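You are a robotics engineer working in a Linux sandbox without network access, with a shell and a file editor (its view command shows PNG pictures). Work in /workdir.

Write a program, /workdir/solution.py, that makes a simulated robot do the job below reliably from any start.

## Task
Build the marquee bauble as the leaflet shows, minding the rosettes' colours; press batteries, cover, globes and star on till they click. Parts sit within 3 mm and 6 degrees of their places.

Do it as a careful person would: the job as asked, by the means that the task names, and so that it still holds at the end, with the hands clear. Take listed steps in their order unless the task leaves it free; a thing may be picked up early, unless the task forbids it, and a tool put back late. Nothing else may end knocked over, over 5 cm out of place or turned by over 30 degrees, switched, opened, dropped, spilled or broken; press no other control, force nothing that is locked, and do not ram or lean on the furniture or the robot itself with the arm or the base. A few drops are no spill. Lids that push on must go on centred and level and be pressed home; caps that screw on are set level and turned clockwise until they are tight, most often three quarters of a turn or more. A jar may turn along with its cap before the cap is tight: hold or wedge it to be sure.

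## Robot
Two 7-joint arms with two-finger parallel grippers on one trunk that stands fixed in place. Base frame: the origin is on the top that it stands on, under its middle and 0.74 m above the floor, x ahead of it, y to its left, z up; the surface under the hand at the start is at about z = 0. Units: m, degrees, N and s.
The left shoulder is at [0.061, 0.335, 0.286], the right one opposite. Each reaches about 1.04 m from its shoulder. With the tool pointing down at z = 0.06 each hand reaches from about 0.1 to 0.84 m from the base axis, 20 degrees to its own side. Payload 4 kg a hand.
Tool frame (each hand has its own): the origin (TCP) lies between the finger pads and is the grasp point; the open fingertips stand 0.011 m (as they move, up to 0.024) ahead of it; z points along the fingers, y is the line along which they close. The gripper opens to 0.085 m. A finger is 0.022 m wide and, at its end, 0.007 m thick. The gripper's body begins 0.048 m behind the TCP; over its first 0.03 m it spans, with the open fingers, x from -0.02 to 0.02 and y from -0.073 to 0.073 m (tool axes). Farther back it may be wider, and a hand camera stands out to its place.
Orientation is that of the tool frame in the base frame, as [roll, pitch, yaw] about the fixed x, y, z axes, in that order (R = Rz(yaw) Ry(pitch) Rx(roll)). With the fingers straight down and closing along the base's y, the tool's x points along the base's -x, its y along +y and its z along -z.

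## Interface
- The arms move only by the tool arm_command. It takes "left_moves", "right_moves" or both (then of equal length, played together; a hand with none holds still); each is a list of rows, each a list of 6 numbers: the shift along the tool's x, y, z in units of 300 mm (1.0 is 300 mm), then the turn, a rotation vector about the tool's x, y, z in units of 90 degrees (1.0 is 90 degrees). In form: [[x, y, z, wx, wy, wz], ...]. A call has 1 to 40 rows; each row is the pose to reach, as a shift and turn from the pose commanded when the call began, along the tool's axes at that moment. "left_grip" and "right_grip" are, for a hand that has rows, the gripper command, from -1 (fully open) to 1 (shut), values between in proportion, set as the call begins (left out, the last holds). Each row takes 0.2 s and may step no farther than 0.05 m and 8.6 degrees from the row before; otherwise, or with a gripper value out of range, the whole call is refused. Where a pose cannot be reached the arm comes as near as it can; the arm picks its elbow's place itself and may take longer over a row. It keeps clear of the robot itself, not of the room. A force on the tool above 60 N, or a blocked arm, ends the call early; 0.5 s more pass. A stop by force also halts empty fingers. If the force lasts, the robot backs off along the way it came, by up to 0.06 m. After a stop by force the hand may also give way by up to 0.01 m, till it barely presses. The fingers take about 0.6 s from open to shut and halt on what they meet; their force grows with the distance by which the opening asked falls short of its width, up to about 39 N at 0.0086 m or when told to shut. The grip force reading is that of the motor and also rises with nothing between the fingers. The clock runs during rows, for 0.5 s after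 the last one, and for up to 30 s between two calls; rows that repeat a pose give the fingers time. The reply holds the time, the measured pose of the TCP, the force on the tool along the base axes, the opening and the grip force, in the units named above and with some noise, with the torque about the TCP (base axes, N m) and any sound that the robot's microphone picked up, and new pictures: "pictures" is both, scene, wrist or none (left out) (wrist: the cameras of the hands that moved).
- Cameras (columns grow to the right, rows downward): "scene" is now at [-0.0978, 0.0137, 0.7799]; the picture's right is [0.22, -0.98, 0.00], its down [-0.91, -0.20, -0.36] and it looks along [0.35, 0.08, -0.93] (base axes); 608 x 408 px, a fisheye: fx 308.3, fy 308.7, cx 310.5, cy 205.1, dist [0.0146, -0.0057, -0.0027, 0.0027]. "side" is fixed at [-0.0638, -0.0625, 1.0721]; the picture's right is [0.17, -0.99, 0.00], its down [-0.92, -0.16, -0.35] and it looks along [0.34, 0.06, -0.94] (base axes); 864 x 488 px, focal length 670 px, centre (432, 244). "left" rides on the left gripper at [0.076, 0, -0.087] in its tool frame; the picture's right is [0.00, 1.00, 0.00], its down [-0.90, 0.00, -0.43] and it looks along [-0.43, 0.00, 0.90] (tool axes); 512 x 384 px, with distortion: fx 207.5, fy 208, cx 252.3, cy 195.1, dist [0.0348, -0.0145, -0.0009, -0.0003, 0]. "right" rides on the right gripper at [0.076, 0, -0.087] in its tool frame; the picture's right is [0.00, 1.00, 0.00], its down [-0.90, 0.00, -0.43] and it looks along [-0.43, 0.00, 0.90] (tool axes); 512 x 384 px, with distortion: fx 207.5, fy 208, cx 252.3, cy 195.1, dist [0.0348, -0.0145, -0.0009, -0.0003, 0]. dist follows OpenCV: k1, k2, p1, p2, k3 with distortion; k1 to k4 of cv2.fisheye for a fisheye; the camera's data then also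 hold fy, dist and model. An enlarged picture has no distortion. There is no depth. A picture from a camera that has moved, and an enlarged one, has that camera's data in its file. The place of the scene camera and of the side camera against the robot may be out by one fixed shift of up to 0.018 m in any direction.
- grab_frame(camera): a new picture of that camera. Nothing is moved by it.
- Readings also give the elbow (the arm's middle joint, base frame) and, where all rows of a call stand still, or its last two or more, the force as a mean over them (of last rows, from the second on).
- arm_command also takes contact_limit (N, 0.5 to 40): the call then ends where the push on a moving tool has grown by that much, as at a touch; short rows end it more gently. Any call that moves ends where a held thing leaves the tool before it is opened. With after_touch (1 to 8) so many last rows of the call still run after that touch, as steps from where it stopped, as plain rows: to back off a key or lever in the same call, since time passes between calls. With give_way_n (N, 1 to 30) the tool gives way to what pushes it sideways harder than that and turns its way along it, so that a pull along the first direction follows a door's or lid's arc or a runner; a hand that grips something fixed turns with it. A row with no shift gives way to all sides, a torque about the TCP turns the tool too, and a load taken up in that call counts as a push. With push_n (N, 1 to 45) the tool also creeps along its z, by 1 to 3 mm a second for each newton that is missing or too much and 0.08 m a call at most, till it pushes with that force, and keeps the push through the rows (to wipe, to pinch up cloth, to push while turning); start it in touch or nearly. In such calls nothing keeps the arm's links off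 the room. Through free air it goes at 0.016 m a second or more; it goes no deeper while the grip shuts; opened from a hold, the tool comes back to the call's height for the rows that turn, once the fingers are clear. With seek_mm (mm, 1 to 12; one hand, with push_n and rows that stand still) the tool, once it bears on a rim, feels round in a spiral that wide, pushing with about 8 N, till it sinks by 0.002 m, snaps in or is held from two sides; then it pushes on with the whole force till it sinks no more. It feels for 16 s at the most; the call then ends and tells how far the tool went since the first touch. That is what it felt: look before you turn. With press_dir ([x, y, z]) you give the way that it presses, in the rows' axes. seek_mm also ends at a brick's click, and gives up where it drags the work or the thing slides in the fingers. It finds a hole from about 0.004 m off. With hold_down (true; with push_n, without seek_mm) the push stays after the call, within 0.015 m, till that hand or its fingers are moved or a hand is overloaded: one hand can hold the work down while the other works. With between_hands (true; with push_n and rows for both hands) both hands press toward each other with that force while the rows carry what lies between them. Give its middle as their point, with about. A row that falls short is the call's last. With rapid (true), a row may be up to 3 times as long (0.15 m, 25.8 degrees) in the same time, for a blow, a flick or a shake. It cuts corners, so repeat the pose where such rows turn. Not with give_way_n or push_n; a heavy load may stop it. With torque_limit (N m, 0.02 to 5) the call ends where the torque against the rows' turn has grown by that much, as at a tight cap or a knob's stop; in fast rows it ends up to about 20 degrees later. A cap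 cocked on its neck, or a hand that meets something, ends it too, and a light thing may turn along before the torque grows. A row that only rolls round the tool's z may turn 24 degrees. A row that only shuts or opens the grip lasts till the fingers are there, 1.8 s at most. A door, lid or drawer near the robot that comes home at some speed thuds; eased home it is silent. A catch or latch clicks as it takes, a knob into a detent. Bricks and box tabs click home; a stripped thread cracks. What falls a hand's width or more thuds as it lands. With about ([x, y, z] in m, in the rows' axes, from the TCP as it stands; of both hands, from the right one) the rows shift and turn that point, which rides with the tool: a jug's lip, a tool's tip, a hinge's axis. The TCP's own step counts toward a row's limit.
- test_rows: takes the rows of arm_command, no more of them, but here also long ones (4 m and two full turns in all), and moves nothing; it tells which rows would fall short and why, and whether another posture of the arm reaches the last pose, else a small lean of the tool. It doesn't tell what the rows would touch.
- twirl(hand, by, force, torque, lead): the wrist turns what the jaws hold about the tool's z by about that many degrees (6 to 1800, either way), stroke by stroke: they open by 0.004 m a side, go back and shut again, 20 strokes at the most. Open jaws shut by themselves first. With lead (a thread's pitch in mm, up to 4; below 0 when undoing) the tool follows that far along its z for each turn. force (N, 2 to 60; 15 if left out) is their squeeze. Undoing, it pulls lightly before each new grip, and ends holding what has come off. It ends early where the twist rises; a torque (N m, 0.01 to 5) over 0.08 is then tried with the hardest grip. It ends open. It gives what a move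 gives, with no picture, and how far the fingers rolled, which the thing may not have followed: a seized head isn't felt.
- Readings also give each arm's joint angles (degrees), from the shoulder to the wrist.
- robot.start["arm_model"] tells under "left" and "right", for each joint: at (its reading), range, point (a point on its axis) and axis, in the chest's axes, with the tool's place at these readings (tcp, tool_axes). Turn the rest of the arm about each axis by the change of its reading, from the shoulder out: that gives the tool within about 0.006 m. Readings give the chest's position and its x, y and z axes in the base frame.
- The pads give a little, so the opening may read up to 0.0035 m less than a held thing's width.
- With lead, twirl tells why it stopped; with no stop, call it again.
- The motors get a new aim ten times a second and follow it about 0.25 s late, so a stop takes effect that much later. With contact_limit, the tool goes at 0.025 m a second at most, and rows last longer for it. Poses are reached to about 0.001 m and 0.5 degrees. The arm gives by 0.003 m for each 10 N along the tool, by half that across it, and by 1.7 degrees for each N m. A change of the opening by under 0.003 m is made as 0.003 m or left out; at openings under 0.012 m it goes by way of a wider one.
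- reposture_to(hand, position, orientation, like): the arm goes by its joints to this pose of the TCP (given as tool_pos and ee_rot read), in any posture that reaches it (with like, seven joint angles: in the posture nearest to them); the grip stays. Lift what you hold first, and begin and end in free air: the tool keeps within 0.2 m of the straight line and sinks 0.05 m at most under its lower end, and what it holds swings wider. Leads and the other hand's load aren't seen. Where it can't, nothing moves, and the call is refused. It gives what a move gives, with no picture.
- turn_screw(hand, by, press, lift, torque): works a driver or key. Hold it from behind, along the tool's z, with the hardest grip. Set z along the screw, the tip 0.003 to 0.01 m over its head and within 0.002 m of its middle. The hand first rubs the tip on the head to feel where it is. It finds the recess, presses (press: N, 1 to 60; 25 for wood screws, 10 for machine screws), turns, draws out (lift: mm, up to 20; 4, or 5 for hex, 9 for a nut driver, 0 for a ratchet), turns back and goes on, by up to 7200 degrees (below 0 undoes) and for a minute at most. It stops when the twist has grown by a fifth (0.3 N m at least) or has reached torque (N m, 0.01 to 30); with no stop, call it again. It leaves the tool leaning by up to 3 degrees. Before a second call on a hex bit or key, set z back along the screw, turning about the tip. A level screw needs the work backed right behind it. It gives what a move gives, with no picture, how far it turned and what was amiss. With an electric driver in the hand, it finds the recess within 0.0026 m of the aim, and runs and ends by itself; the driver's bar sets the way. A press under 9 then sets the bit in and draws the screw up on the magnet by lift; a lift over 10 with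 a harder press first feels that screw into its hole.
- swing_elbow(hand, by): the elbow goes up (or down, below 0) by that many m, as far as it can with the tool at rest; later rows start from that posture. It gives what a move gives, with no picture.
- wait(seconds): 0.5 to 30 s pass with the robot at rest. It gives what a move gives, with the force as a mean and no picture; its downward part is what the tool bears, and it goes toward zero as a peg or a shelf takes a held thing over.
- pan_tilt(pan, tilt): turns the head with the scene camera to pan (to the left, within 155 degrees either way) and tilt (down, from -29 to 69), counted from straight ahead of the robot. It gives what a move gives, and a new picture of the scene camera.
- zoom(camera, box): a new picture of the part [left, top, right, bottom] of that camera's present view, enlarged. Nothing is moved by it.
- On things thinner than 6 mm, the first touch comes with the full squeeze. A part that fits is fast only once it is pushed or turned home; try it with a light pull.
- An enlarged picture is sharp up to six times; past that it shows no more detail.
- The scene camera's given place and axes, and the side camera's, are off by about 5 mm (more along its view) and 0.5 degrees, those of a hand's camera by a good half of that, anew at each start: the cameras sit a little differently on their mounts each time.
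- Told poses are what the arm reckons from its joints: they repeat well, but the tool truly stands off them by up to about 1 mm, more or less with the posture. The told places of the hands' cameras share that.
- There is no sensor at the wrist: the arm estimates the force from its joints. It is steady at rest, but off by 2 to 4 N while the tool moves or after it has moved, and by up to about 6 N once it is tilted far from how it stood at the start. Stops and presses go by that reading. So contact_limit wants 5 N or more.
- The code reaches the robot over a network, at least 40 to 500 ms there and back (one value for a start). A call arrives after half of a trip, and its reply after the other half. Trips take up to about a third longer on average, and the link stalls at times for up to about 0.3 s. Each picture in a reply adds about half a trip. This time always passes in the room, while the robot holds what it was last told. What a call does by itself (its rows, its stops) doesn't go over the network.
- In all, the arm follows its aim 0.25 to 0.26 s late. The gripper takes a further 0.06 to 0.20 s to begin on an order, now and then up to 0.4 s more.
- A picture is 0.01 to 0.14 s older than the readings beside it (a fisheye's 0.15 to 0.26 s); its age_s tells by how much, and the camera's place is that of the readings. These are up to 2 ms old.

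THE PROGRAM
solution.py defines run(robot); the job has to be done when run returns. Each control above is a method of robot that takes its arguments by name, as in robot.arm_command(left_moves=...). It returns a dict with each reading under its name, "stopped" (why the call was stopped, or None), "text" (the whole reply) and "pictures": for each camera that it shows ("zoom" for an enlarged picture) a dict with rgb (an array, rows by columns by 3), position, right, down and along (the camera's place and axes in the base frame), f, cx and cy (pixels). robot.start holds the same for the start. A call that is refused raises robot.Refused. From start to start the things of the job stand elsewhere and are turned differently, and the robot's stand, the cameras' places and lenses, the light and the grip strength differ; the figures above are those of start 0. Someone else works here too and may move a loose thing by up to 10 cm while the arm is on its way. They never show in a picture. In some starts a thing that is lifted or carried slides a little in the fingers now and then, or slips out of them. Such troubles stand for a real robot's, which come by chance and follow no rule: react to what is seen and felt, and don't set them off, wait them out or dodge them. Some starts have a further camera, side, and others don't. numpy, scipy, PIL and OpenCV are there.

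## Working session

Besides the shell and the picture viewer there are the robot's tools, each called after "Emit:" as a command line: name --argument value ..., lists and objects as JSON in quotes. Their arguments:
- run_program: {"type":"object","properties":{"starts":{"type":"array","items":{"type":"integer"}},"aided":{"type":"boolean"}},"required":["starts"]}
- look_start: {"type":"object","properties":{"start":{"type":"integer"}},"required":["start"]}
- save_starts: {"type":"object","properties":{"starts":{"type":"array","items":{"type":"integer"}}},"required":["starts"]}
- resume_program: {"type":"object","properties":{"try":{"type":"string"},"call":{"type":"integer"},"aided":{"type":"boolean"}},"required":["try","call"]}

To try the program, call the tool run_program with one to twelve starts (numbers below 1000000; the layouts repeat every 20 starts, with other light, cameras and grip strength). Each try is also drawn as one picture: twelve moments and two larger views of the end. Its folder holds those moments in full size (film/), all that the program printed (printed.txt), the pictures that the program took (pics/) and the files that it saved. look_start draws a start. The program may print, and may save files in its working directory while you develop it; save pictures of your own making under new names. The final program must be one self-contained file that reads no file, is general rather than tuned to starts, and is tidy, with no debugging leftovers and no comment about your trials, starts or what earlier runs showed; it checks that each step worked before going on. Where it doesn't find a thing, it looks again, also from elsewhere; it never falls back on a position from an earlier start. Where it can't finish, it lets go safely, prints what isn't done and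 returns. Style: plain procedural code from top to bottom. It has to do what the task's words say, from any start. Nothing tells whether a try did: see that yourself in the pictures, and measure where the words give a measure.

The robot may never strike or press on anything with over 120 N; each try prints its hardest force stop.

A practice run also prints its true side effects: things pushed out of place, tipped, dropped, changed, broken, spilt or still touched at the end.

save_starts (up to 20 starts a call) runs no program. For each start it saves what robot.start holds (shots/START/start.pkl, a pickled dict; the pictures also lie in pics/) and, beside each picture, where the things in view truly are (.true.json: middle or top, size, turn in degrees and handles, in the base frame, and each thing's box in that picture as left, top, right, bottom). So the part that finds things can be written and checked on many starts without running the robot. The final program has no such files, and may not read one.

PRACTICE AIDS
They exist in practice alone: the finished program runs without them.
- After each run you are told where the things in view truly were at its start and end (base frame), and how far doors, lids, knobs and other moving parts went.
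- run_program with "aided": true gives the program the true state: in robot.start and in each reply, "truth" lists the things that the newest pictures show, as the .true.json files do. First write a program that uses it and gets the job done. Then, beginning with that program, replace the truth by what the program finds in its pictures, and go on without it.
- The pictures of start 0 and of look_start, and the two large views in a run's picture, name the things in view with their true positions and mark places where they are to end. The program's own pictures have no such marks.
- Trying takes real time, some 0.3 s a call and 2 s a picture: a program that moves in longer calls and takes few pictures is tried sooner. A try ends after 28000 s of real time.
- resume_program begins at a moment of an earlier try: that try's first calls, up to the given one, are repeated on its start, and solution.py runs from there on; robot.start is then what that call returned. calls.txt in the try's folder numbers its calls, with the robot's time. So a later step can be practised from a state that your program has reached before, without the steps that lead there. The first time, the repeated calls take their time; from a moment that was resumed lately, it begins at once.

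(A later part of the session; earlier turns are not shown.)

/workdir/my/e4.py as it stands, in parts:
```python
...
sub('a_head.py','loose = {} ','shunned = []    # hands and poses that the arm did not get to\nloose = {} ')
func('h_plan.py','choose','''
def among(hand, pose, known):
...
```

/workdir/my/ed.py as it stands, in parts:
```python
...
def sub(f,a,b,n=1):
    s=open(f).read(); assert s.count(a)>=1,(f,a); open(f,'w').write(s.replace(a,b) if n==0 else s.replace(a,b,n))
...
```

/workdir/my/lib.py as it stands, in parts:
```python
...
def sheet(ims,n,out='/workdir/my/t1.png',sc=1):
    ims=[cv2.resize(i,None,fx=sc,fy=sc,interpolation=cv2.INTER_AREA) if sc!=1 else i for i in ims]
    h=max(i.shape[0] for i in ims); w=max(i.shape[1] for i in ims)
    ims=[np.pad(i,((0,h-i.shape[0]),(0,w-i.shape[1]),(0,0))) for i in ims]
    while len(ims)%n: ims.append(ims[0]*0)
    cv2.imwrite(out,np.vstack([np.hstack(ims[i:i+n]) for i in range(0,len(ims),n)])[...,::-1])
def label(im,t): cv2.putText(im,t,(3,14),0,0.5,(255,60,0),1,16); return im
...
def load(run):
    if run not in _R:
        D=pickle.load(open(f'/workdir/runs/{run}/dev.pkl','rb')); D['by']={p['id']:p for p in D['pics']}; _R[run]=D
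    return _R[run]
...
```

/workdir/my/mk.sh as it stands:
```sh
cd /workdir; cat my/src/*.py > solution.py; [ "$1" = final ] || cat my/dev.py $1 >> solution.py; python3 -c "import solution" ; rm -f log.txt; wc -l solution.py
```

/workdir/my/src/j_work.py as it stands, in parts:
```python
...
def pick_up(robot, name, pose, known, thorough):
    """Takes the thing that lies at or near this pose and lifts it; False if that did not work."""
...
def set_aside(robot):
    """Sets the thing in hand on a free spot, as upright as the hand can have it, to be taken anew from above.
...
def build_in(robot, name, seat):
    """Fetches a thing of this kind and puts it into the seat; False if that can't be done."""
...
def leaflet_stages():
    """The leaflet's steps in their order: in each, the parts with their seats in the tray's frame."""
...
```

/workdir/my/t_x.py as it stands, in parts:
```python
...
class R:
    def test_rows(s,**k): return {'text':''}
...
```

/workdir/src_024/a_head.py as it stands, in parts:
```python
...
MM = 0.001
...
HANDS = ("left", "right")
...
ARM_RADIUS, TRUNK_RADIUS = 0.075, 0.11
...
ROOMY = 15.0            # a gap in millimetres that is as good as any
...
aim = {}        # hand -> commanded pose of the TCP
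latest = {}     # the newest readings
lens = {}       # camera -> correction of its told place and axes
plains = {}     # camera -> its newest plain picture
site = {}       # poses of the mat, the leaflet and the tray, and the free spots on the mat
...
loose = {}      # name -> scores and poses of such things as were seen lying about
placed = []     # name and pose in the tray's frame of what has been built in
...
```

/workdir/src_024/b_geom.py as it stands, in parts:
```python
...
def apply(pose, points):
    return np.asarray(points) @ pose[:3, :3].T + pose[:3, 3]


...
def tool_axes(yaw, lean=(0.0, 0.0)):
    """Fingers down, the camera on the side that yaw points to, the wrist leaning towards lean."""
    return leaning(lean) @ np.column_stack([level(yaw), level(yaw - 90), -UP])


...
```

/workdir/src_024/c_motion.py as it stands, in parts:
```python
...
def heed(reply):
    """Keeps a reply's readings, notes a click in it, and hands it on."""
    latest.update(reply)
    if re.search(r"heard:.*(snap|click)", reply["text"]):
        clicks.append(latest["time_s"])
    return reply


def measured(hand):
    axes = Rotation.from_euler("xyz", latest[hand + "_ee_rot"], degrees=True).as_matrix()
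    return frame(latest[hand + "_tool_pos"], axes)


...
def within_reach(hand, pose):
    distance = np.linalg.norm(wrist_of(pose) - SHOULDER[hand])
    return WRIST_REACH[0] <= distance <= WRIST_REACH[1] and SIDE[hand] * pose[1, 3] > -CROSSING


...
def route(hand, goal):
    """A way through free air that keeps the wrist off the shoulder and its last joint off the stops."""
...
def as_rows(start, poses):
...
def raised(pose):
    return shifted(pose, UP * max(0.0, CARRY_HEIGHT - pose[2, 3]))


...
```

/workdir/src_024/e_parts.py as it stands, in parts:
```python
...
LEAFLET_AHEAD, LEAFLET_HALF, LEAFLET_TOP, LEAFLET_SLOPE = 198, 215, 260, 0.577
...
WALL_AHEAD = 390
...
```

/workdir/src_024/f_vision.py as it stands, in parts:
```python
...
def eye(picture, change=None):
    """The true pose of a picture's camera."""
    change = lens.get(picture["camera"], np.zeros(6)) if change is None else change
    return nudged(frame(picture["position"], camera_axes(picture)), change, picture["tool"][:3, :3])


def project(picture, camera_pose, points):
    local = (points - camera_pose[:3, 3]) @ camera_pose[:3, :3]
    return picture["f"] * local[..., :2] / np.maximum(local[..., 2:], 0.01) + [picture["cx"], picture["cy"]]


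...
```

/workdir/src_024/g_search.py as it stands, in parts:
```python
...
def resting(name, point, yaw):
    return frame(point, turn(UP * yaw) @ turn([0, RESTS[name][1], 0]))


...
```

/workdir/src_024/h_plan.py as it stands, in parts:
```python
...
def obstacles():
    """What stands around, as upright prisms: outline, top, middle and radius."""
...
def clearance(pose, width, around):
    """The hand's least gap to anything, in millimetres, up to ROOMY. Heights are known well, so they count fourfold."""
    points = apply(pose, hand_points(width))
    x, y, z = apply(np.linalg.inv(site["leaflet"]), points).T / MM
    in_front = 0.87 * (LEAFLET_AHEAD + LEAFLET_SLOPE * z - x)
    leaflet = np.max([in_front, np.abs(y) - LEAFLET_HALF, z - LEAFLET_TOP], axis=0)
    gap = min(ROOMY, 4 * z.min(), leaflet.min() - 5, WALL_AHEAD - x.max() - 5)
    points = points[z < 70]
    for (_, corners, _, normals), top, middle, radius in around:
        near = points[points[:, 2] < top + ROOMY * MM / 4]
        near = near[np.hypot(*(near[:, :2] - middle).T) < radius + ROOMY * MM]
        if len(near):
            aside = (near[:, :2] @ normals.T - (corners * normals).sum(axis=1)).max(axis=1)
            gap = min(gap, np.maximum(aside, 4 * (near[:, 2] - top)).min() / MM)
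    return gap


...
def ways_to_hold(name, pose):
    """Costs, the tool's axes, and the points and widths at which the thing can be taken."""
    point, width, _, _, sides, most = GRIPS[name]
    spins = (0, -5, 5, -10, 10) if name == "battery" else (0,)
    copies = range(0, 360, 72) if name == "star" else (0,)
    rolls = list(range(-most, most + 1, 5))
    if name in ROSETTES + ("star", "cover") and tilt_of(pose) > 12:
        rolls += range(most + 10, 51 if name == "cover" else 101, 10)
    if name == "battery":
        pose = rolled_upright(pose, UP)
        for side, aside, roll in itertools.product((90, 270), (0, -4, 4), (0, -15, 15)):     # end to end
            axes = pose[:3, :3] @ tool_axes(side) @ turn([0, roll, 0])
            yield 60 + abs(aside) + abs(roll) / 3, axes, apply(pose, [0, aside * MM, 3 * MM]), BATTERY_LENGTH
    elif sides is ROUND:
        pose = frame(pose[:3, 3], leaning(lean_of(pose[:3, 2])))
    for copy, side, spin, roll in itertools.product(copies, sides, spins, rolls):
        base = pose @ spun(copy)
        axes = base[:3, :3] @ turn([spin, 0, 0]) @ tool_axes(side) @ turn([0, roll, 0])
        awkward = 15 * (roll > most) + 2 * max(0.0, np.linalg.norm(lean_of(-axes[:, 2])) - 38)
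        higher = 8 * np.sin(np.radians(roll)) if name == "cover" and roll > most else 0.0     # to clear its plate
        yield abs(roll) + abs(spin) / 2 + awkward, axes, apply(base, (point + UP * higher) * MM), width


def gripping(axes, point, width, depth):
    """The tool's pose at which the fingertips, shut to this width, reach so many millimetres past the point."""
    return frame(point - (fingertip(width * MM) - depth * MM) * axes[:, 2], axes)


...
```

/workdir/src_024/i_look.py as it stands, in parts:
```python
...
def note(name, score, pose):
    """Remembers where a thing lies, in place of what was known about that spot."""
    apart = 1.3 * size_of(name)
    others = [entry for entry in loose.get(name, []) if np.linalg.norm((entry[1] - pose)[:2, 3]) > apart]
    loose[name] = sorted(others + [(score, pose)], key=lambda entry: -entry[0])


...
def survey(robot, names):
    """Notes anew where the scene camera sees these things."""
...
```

```bash
cd /workdir/my; grep -n "ARM_RADIUS\|TRUNK_RADIUS" src/*.py; cat ed.py; python3 - <<'E'
import pickle,numpy as np
d=pickle.load(open('/workdir/runs/024_start113/dev.pkl','rb'))
print(d['site'].keys(), d['placed'][0][0], d['pics'][-1]['lens'])
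E
sed -n 76,84p ../runs/024_start113/calls.txt | cut -c1-100; cat src/g_search.py | sed -n 1,133p
```

```text
src/a_head.py:24:ARM_RADIUS, TRUNK_RADIUS = 0.075, 0.11
src/g_search.py:111:        others += [(place, ARM_RADIUS) for hand, end in ends for place in np.linspace(SHOULDER[hand], end, 12)]
src/g_search.py:113:    return in_line or np.linalg.norm(point[:2]) < TRUNK_RADIUS
import re,os
os.chdir('/workdir/my/src')
def sub(f,a,b,n=1):
    s=open(f).read(); assert s.count(a)>=1,(f,a); open(f,'w').write(s.replace(a,b) if n==0 else s.replace(a,b,n))
def func(f,name,new):
    s=open(f).read(); m=re.search(r'^def '+name+r'\(.*?(?=^\n\n|\Z)',s,re.S|re.M); assert m,name
    open(f,'w').write(s[:m.start()]+new.strip('\n')+'\n'+s[m.end():] if new else s[:m.start()]+s[m.end()+2:])
dict_keys(['tray', 'mat', 'spots', 'leaflet']) battery {'left': array([ 2.39949662, -0.48910763, -4.60797335,  0.00602671,  0.03655512,
        0.02184154]), 'right': array([ 0.64920236,  0.80211912,  3.18248562, -0.07110631,  0.07387482,
       -0.02508952]), 'scene': array([-6.18742113,  6.9283011 ,  0.        ,  0.        ,  0.        ,
        0.        ])}
76 120.6 s arm_command
77 122.2 s arm_command
78 123.7 s arm_command
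79 124.9 s arm_command
80 126.8 s arm_command
81 128.1 s arm_command
82 128.5 s test_rows
83 129.8 s arm_command
84 130.2 s zoom


# ---------------------------------------------------------------- finding things in a picture

def size_of(name):
    return max(np.linalg.norm(corners, axis=1).max() for _, corners in SHAPES[name])


def resting(name, point, yaw):
    return frame(point, turn(UP * yaw) @ turn([0, RESTS[name][1], 0]))


def facing(vectors, tint):
    """Edge directions as complex numbers; for the tint "white", both ways of an edge are the same."""
    return vectors * np.exp(1j * np.angle(vectors)) if tint == "white" else vectors


def ways_to_lie(name, askew):
    """The axes with which a thing may lie."""
    leans = [lean * level(angle) for lean in PROPPED[name] for angle in range(0, 360, 30)] if askew else []
    yaws = np.arange(0, max(RESTS[name][2], 1), 18 if leans else 12)
    return [leaning(lean) @ resting(name, UP, yaw)[:3, :3] for lean in [np.zeros(2)] + leans for yaw in yaws]


def hunches(picture, name, middle, reach, variant, ways):
    """Rough poses within reach of the middle where the picture's edges resemble the thing's outline."""
    camera_pose, shape, cell = eye(picture), SHAPES[name], min(size_of(name) / 15, 5 * MM)
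    distance = np.linalg.norm(middle - camera_pose[:3, 3])
    half, rim = int(min(reach, distance / 8) / cell) + 1, int(1.8 * size_of(name) / cell)
    steps = np.arange(-half - rim, half + rim + 1) * cell
    grid = np.stack(np.meshgrid(steps, steps, [0.0], indexing="ij"), axis=-1)[:, :, 0]
    blur = 0.7 * cell * picture["f"] / distance
    images = {tint: cv2.GaussianBlur(tinted(picture, TINTS[tint][variant]), (0, 0), blur) for tint, _ in shape if tint}
    count, found = int(reach / (2 * half * cell) + 0.45), []
    for offset in np.ndindex(2 * count + 1, 2 * count + 1):
        centre = middle + np.append(np.array(offset) - count, 0) * 2 * half * cell
        pixels = project(picture, camera_pose, centre + grid)
        shown = np.all((pixels > 1) & (pixels < np.array(picture["rgb"].shape[1::-1]) - 2), axis=-1)
        if not shown[rim:-rim, rim:-rim].any():
            continue
        spectra = {}
        for tint, image in images.items():
            rise_x, rise_y = np.gradient(sample(image, pixels))
            slope = -(rise_x + 1j * rise_y) * shown
            spectra[tint] = np.fft.fft2(facing(slope, tint) / (np.abs(slope) + 0.012))
        scores = []
        for axes in ways:
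            pose = frame(centre, axes)
            points, normals, tints, _ = outline(picture, shape, pose, clipped=False)
            marks = project(picture, camera_pose, apply(pose, points))
            here, on = (on_plane(picture, camera_pose, marks + part * normals[:, ::-1] * [1, -1], centre[2]) - centre
                        for part in (0, 1))
            outward = unit(on - here) @ [-1j, 1, 0]
            cells = np.round(here[:, :2] / cell).astype(int)
            total = 0
            for tint, spectrum in spectra.items():
                pattern = np.zeros(spectrum.shape, complex)
                np.add.at(pattern, tuple(cells[tints == tint].T), facing(outward[tints == tint], tint))
                total = total + spectrum * np.conj(np.fft.fft2(pattern))
            scores.append(np.fft.ifft2(total).real / len(points))
        best = np.max(scores, axis=0)
        peaks = (best == maximum_filter(best, 9)) & (best > 0.22)
        for row, column in np.argwhere(peaks[rim:-rim, rim:-rim]) + rim:
            axes = ways[np.argmax([score[row, column] for score in scores])]
            found.append((best[row, column], frame(centre + grid[row, column], axes)))
    return found


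def looks_like(picture, name, pose):
    """Whether what lies inside the outline has the thing's colour, and for a globe its smooth brightness."""
    ring = np.array([level(angle) for angle in range(0, 360, 10)])
    if name == "globe":
        inside = apply(pose, UP * 4 * MM) + 6.5 * MM * ring @ eye(picture)[:3, :3].T
    else:
        inside = apply(pose, ring * INSIDE[name] * MM)
    pixels = project(picture, eye(picture), inside)
    rgb = np.column_stack([sample(picture["rgb"][..., number], pixels) + 12.0 for number in range(3)])
    total = rgb.sum(axis=1)
    glare = (rgb[:, 0] > 255) & (name == "star")
    gap = np.percentile(np.abs(rgb / total[:, None] - COLOURS[name]).max(axis=1) * ~glare, 70)
    if name != "globe":
        return gap < 0.11
    rough = np.median(np.abs(np.log(total / (np.roll(total, 2) + np.roll(total, -2)) * 2)))
    bright = np.median(total) / np.percentile(picture["rgb"][::8, ::8].sum(axis=2) + 36, 80)
    return gap < 0.05 and rough < 0.025 and bright > 0.68


def shows_back(picture, name, pose):
    """Whether the thing is seen from behind: a rosette's back has no pleats, and the star's bears its socket."""
    if name not in ROSETTES:
        return name == "star" and fit([picture], SOCKET, pose, (1, 1, 1, 1, 1, 0.01), spans=(2.5, 1.5, 0.8))[1] > 0.57
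    rings = np.array([[radius * level(angle) for angle in np.arange(0, 360, 1.5)] for radius in (12, 14, 16)])
    light = sample(tinted(picture, TINTS["light"][0]), project(picture, eye(picture), apply(pose, rings * MM)))
    return np.median(np.abs(light - (np.roll(light, 5, axis=1) + np.roll(light, -5, axis=1)) / 2)) < 0.011


def before_leaflet(picture, point):
    """Whether the line of sight through this point ends on the leaflet."""
    near, far = apply(np.linalg.inv(site["leaflet"]), [eye(picture)[:3, 3], point]) / MM
    before, behind = (x - LEAFLET_AHEAD - LEAFLET_SLOPE * z for x, _, z in (near, far))
    _, y, z = near + (far - near) * before / (before - behind)
    return behind > before and z > 0 and abs(y) < LEAFLET_HALF + 10


def accounted_for(picture, name, point):
    """Whether what shows at this point is the robot, or such a thing that has been built in already."""
    camera = eye(picture)[:3, 3]
    others = [((site["tray"] @ seat)[:3, 3], 0.012) for other, seat in placed if other == name]
    if name == "globe" and picture["camera"] == "scene":
        ends = [(hand, end) for hand in HANDS for end in (SHOULDER[hand] * [1, 1, 0], latest[hand + "_elbow"])]
        others += [(place, ARM_RADIUS) for hand, end in ends for place in np.linspace(SHOULDER[hand], end, 12)]
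    in_line = any(np.linalg.norm(np.cross(place - camera, unit(point - camera))) < radius for place, radius in others)
    return in_line or np.linalg.norm(point[:2]) < TRUNK_RADIUS


def could_be(picture, name, pose, askew=False):
    """Whether such a thing may lie at this pose; only one that lies askew is sought against the leaflet."""
    return name == "tray" or (looks_like(picture, name, pose) and not accounted_for(picture, name, pose[:3, 3])
                              and (askew or not before_leaflet(picture, pose[:3, 3])))


def sightings(picture, name, middle, reach, most, askew=False):
    """The likeliest poses of such things in the picture, each with a score and the agreement of its outline."""
    found, variants, ways = [], range(2 if name == "star" else 1), ways_to_lie(name, askew)
    rough = [entry for variant in variants for entry in hunches(picture, name, middle, reach, variant, ways)]
    for score, pose in sorted(rough, key=lambda entry: -entry[0]):
        if len(found) == most:
            break
        if could_be(picture, name, pose, askew):
            spans = (8, 5, 3, 1.5, 1) if size_of(name) > 0.04 else (4, 2.5, 1.5, 1)
            pose, quality = fit([picture], SHAPES[name], pose, SLACK[name], spans=spans)
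            found.append((score * quality, quality, pose))
    return sorted(found, key=lambda entry: -entry[0])
```

```bash
cd /workdir/my; python3 - <<'E'
from ed import *
sub('a_head.py','ARM_RADIUS, TRUNK_RADIUS = 0.075, 0.11','ARM_RADIUS, TRUNK_RADIUS = 0.075, 0.11\nARM_FEET, FOOT_RADIUS = ((0.06, 0.33), (0.06, -0.33)), 0.046')
sub('h_plan.py','''    gap = min(ROOMY, 4 * z.min(), leaflet.min() - 5, WALL_AHEAD - x.max() - 5)
''','''    feet = (np.linalg.norm(points[:, None, :2] - ARM_FEET, axis=2) - FOOT_RADIUS) / MM
    gap = min(ROOMY, 4 * z.min(), leaflet.min() - 5, WALL_AHEAD - x.max() - 5, feet.min())
''')
sub('h_plan.py','(0, -4, 4), (0, -15, 15)):     # end to end','(0, -4, 4), range(-50, 51, 10)):     # end to end')
E
python3 - <<'E'
import pickle,numpy as np
d=pickle.load(open('/workdir/runs/024_start113/dev.pkl','rb'))
s=d['site']
R=lambda a:'np.array(%r)'%(np.round(a,6).tolist(),)
txt=f'''
# ======== development only: resume
def _resumed(robot):
    latest.update(robot.start)
    for hand in HANDS: aim[hand]=measured(hand)
    for c in HANDS+('scene',): plains[c]=heed(robot.grab_frame(camera=c))['pictures'][c]
    site.update(tray={R(s['tray'])},mat={R(s['mat'])},leaflet={R(s['leaflet'])})
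    lens.update({{{", ".join(f"{k!r}: {R(v)}" for k,v in d['pics'][-1]['lens'].items())}}})
    stages=leaflet_stages(); placed.append(stages[0].pop(0))
    survey(robot,['battery','cover'])
    loose['battery']=[]
    pose=resting('battery',np.array([0.112,0.316,0.007]),90)
    for hand in HANDS:
        for lean in (30,40,50,60):
          for dx in (0.004,0.012,0.03):
            for yaw in (0,180):
                g=gripping(tool_axes(yaw,(lean,0)),np.array([0.112+dx,0.316,0.012]),49.5,3.5)
                if hand=='left':
                    t=robot.test_rows(**{{hand+'_moves':as_rows(aim[hand],(lambda p:p[::-1][::1+len(p)//38][::-1])(route(hand,raised(g))+[g]))}})['text']
                    print(hand,lean,dx,yaw,within_reach(hand,g),round(clearance(g,0.0565,obstacles()),1),t[:170].replace('\\n',' '))
    note('battery',0.9,pose)
    print(pick_up(robot,'battery',pose,False,False))
    if held: set_aside(robot); print(build_in(robot,*stages[0][0]))
_run=_resumed
'''
open('/workdir/my/x_resume.py','w').write(txt)
E
sh mk.sh my/x_resume.py
```

```text
1715 solution.py
```

Emit:
resume_program --try "024_start113" --call 84

```text
start 113: the program ran to its end; ended at 160 s after 51 calls; force stops 0; side effects: none; picture: runs/025_start113/film.png
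truly, at the start (base frame, m): plaid insert middle [0.388, 0.393, 0.017], turned 179.0 degrees; paper rosette middle [0.477, -0.19, 0.016], turned -90.0 degrees; paper rosette middle [0.402, -0.265, 0.016], turned -90.0 degrees; paper rosette middle [0.477, -0.34, 0.016], turned -90.0 degrees; paper rosette middle [0.402, -0.34, 0.016], turned -90.0 degrees; paper rosette middle [0.477, -0.265, 0.016], turned -90.0 degrees; paper rosette middle [0.402, -0.19, 0.016], turned -90.0 degrees; light globe middle [0.322, -0.143, 0.019], turned 126.0 degrees; light globe middle [0.312, -0.327, 0.019], turned -155.0 degrees; light globe middle [0.51, -0.439, 0.012], turned -62.0 degrees; light globe middle [0.29, -0.389, 0.019], turned 130.0 degrees; light globe middle [0.24, -0.375, 0.019], turned 3.0 degrees; light globe middle [0.258, -0.151, 0.019], turned 163.0 degrees; glitter star middle [0.355, 0.131, 0.013], turned 177.0 degrees; battery middle [0.273, 0.32, 0.013], turned -90.0 degrees; battery middle [0.273, 0.23, 0.013], turned -90.0 degrees
truly, at the end (base frame, m): plaid insert middle [0.388, 0.393, 0.017], turned 179.0 degrees; paper rosette middle [0.477, -0.19, 0.016], turned -90.0 degrees; paper rosette middle [0.402, -0.265, 0.016], turned -90.0 degrees; paper rosette middle [0.477, -0.34, 0.016], turned -90.0 degrees; paper rosette middle [0.402, -0.34, 0.016], turned -90.0 degrees; paper rosette middle [0.477, -0.265, 0.016], turned -90.0 degrees; paper rosette middle [0.402, -0.19, 0.016], turned -90.0 degrees; light globe middle [0.318, -0.146, 0.018], turned -172.0 degrees; light globe middle [0.314, -0.331, 0.018], turned -93.0 degrees; light globe middle [0.51, -0.439, 0.012], turned -62.0 degrees; light globe middle [0.287, -0.392, 0.018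], turned -169.0 degrees; light globe middle [0.24, -0.379, 0.018], turned -58.0 degrees; light globe middle [0.257, -0.155, 0.018], turned -136.0 degrees; glitter star middle [0.355, 0.131, 0.013], turned 177.0 degrees; battery middle [0.112, 0.316, 0.007], turned -98.0 degrees; battery middle [0.493, -0.016, 0.023], turned -91.0 degrees
 reaches the last pose)
left 40 0.004 180 True -16.9 left hand would fall short: row 9, 10 (row 9: the arm would meet the robot's body; short by 0.025 m and 8.0 degrees; no clear posture reaches the last pose from here; it 
left 40 0.012 0 True 9.9 left hand would fall short: row 9, 10 (row 9: the arm would meet the robot's body; short by 0.011 m and 3.0 degrees; another posture of the arm reaches the last pose)
left 40 0.012 180 True -8.9 left hand would fall short: row 9, 10 (row 9: the arm would meet the robot's body; short by 0.012 m and 4.0 degrees; another posture of the arm reaches the last pose)
left 40 0.03 0 True 12.6 every row is in reach
left 40 0.03 180 True 9.1 every row is in reach
left 50 0.004 0 True -59.6 left hand would fall short: row 10, 11 (row 10: the arm would meet the robot's body; short by 0.02 m and 6.0 degrees; another posture of the arm reaches the last pose)
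left 50 0.004 180 True 3.2 left hand would fall short: row 10, 11 (row 10: the arm would meet the robot's body; short by 0.023 m and 7.0 degrees; another posture of the arm reaches the last pose)
left 50 0.012 0 True -59.6 left hand would fall short: row 10, 11 (row 10: the arm would meet the robot's body; short by 0.01 m and 3.0 degrees; another posture of the arm reaches the last pose)
left 50 0.012 180 True 8.3 left hand would fall short: row 10, 11 (row 10: the arm would meet the robot's body; short by 0.012 m and 4.0 degrees; another posture of the arm reaches the last pose)
left 50 0.03 0 True -59.6 every row is in reach
left 50 0.03 180 True 8.3 every row is in reach
left 60 0.004 0 True -154.6 left hand would fall short: row 10, 11 (row 10: the arm would meet the robot's body; short by 0.019 m and 7.0 degrees; another posture of the arm reaches the last pose)
left 60 0.004 180 True 4.5 left hand would fall short: row 10, 11 (row 10: the arm would meet the robot's body; short by 0.022 m and 8.0 degrees; another posture of the arm reaches the last pose)
left 60 0.012 0 True -154.6 left hand would fall short: row 10, 11 (row 10: the arm would meet the robot's body; short by 0.009 m and 3.0 degrees; another posture of the arm reaches the last pose)
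left 60 0.012 180 True 5.2 left hand would fall short: row 10, 11 (row 10: the arm would meet the robot's body; short by 0.01 m and 3.0 degrees; another posture of the arm reaches the last pose)
left 60 0.03 0 True -154.6 every row is in reach
left 60 0.03 180 True 5.2 every row is in reach
False
t=159 calls=51 pics=3 cpu=3
```

```bash
cd /workdir; rm -rf my/src; cp -r src_024 my/src; sh my/mk.sh final; ls runs | awk -F_start '{print $2%20, $0}' | sort -n -k1,1 -k2,2 | awk '{a[$1]=$2} END{for(k in a) print k,a[k]}' | sort -n | tr '\n' ';'; ls runs/024_start100/pics | head -12; cat my/nn.py; cat my/lib.py | head -40
```

```text
1618 solution.py
0 024_start100;1 024_start101;2 023_start62;3 024_start103;4 024_start104;5 023_start65;6 024_start106;7 024_start107;8 018_start48;9 024_start109;10 023_start70;11 024_start111;12 023_start72;13 025_start113;14 018_start54;15 024_start115;16 024_start116;17 018_start57;18 024_start118;19 023_start79;000_left.json
000_left.png
000_right.json
000_right.png
000_scene.json
000_scene.png
000_side.json
000_side.png
001_scene.json
001_scene.png
005_zoom.json
005_zoom.png
from lib import *
ims=[]; cols=int(sys.argv[1]); sc=float(sys.argv[2])
for a in sys.argv[3:]:
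    r,ids=a.split(':'); D=load(r)
    for i in ids.split(','): ims.append(show(r,min(D['by'],key=lambda j:abs(j-int(i))),True,sc))
sheet(ims,cols)
import glob, pickle, sys
for _f in sorted(glob.glob('/workdir/my/src/*.py')): exec(compile(open(_f).read(),_f,'exec'))
np.set_printoptions(precision=2,suppress=True,linewidth=170)
S=[0,2,4,5,7,10,12,15,16,17]
def data(s):
    D=pickle.load(open(f'/workdir/runs/009_start{s}/data.pkl','rb'))
    for p in D.values():
        if isinstance(p,dict) and 'camera' in p:
            if p['camera'] in HANDS: p['blinds']=[apply(p['tool'],c) for c in finger_blocks(p['opening'])]
            else: p['blinds']=[]; p['tool']=np.eye(4)
    return D
def draw(p,shape,pose,im=None,k=1,span=2.5):
    if im is None: im=cv2.resize(p['rgb'],None,fx=k,fy=k,interpolation=cv2.INTER_CUBIC)
    e=edges(p,shape,pose,span); px=project(p,eye(p),apply(pose,e['points']))
    for q,o,w in zip(px,e['offsets'],e['weights']):
        ok=abs(o)<max(.5*e['scale'],1) and w>.5
        cv2.circle(im,tuple(np.int32(((q+.5)*k-.5)*16)),14,(0,255,255) if ok else (255,0,255),-1,16,4)
    return im
def sheet(ims,n,out='/workdir/my/t1.png',sc=1):
    ims=[cv2.resize(i,None,fx=sc,fy=sc,interpolation=cv2.INTER_AREA) if sc!=1 else i for i in ims]
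    h=max(i.shape[0] for i in ims); w=max(i.shape[1] for i in ims)
    ims=[np.pad(i,((0,h-i.shape[0]),(0,w-i.shape[1]),(0,0))) for i in ims]
    while len(ims)%n: ims.append(ims[0]*0)
    cv2.imwrite(out,np.vstack([np.hstack(ims[i:i+n]) for i in range(0,len(ims),n)])[...,::-1])
def label(im,t): cv2.putText(im,t,(3,14),0,0.5,(255,60,0),1,16); return im
def shape_fit(items,make,p0,free=(9,9,9,.01,.01,9),rounds=3,zfix=False):
    """items: (pictures,pose). Alternating joint fit of shape parameters via per-item Schur elimination."""
    p=np.array(p0,float); poses=[i[1] for i in items]
    for r in range(rounds):
        H=np.eye(len(p))*1e-3; g=np.zeros(len(p))
        for n,(pics,start) in enumerate(items):
            sh=make(p); poses[n],q=fit(pics,sh,start,free,spans=(3,1.5,.8))
            J=[];R=[]
            for pic in pics:
                e=edges(pic,sh,poses[n],.8); cam=eye(pic); px=project(pic,cam,apply(poses[n],e['points'])); w=np.sqrt(e['weights']/(1+(e['offsets']/e['scale']/.25)**2)/max(40,len(px)))*25
                cols=[]
                for k in range(6):
                    d=np.zeros(6); d[k]=.01; cols.append(((project(pic,cam,apply(nudged(poses[n],d),e['points']))-px)*e['normals']).sum(1)/.01)
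                def sd(sh):
                    hs=[hull_of(project(pic,cam,apply(poses[n],c))) for _,c in sh]
```

```bash
cd /workdir/my; cat > lf.py <<'E'
from lib import *
import os
R="024_start100 024_start101 023_start62 024_start103 024_start104 023_start65 024_start106 024_start107 018_start48 024_start109 023_start70 024_start111 023_start72 024_start113 018_start54 024_start115 024_start116 018_start57 024_start118 023_start79".split()
ims=[]
for r in R:
    d=pickle.load(open(f'/workdir/runs/{r}/dev.pkl','rb'))
    site_=d['site']; L=site_.get('leaflet',site_['mat'])
    best=None
    for p in d['pics']:
        if p['camera']!='scene': continue
        p=dict(p); p['rgb']=cv2.imdecode(p['jpg'],1); lens.clear(); lens.update(p['lens'])
        hs,ys=np.meshgrid(np.arange(85,0,-0.55),np.arange(85,-85,-0.65),indexing='ij')
        pts=apply(L,np.stack([LEAFLET_AHEAD+LEAFLET_SLOPE*hs,ys,hs],-1)*MM)
        px=project(p,eye(p),pts).astype(np.float32)
        ok=((px>0)&(px<np.array(p['rgb'].shape[1::-1]))).all(-1).mean()
        if best is None or ok>best[0]+0.02: best=(ok,cv2.remap(p['rgb'],px[...,0],px[...,1],cv2.INTER_CUBIC))
    ims.append(label(best[1].copy(),str(int(r.split('start')[1])%20)))
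sheet(ims,5)
E
python3 lf.py
```

```text
(no output)
```

View /workdir/my/t1.png

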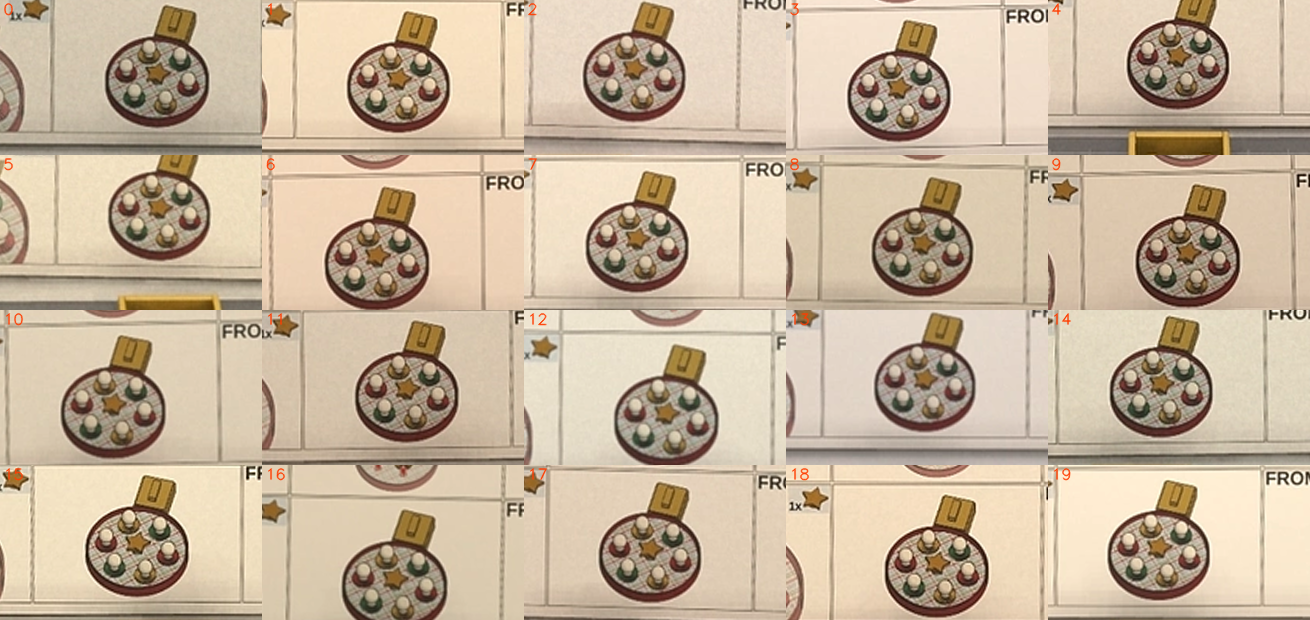

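```bash
cd /workdir; sh my/mk.sh final; grep -n -i "truth\|open(\|pickle\|trial\|debug\|start [0-9]\|imwrite\|print(" solution.py; grep -c "#" solution.py; grep -n "  # " solution.py | cut -c1-150 | tail -22; python3 -m pyflakes solution.py 2>&1 | head; md5sum solution.py; cp solution.py final_a.py; cat my/src/f_vision.py | grep -n '"""\|#'
```

```text
1618 solution.py
1611:        print(f"The robot refused a move: {refusal}")
1618:    print("Not done: " + ", ".join(left) if left else "The bauble is built.")
54
35:ROOMY = 15.0            # a gap in millimetres that is as good as any
36:SURE_SCORE = 0.35       # sightings over this count as obstacles
37:GOOD_FIT = 0.7          # the share of an outline that a close look has to bear out
40:aim = {}        # hand -> commanded pose of the TCP
41:latest = {}     # the newest readings
42:lens = {}       # camera -> correction of its told place and axes
43:plains = {}     # camera -> its newest plain picture
44:site = {}       # poses of the mat, the leaflet and the tray, and the free spots on the mat
45:bumps = []      # places where the fingertips met something unseen
46:shunned = []    # hands and poses that the arm did not get to
47:loose = {}      # name -> scores and poses of such things as were seen lying about
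48:placed = []     # name and pose in the tray's frame of what has been built in
49:held = {}       # the thing in hand: name, hand, width, its pose in the tool frame, the tool's at the pick, and more
50:clicks = []     # the times at which something was heard to snap home
451:SOCKET = [("light", disc(12.2, 8)), ("dark", disc(9.3, 8))]     # its rim, as it shows on an upturned star
922:        for side, aside, roll in itertools.product((90, 270), (0, -4, 4), (0, -15, 15)):     # end to end
931:        higher = 8 * np.sin(np.radians(roll)) if name == "cover" and roll > most else 0.0     # to clear its plate
943:    if name in ROSETTES and tilt_of(pose) > 12:     # nothing may back it from below
1117:    for picture in pictures if name == "cover" else []:     # its edge doesn't show against the box
1218:            if sure or (name == "cover" and pose[2, 3] > 0.03):     # it doesn't show against its box
1484:    # The cover's edge shows only where the box, which has the same colour, is not behind it.
1566:        if name == "insert":    # once in hand, it hides the posts
python3.13: No module named pyflakes
c3ba527472a8d59309d2d55fd8e35502  solution.py
3:# ---------------------------------------------------------------- fitting shapes to pictures
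6:    """The pose shifted (mm) and turned (degrees) about its own origin, along the given axes."""
11:    """The true pose of a picture's camera."""
27:    """How strongly each pixel answers to a tint's weights."""
40:    """The outline of a convex piece: its corners' numbers, the corners, and the sides' lengths and outward normals."""
55:    """Points along the shape's visible outline: in its own frame, their normals in the picture, and their tints."""
80:    """Seeks the edge within span millimetres of each outline point."""
104:    """What fit makes small: the edges' distances from the outline, and the change against its slack."""
116:    """The share of the shape's outline that the picture bears out."""
128:    """The pose near start that fits the pictures best, and how well. slack tells how far it may be expected to
129:    shift and turn along the axes; with six more values, the camera's correction is found as well."""
```

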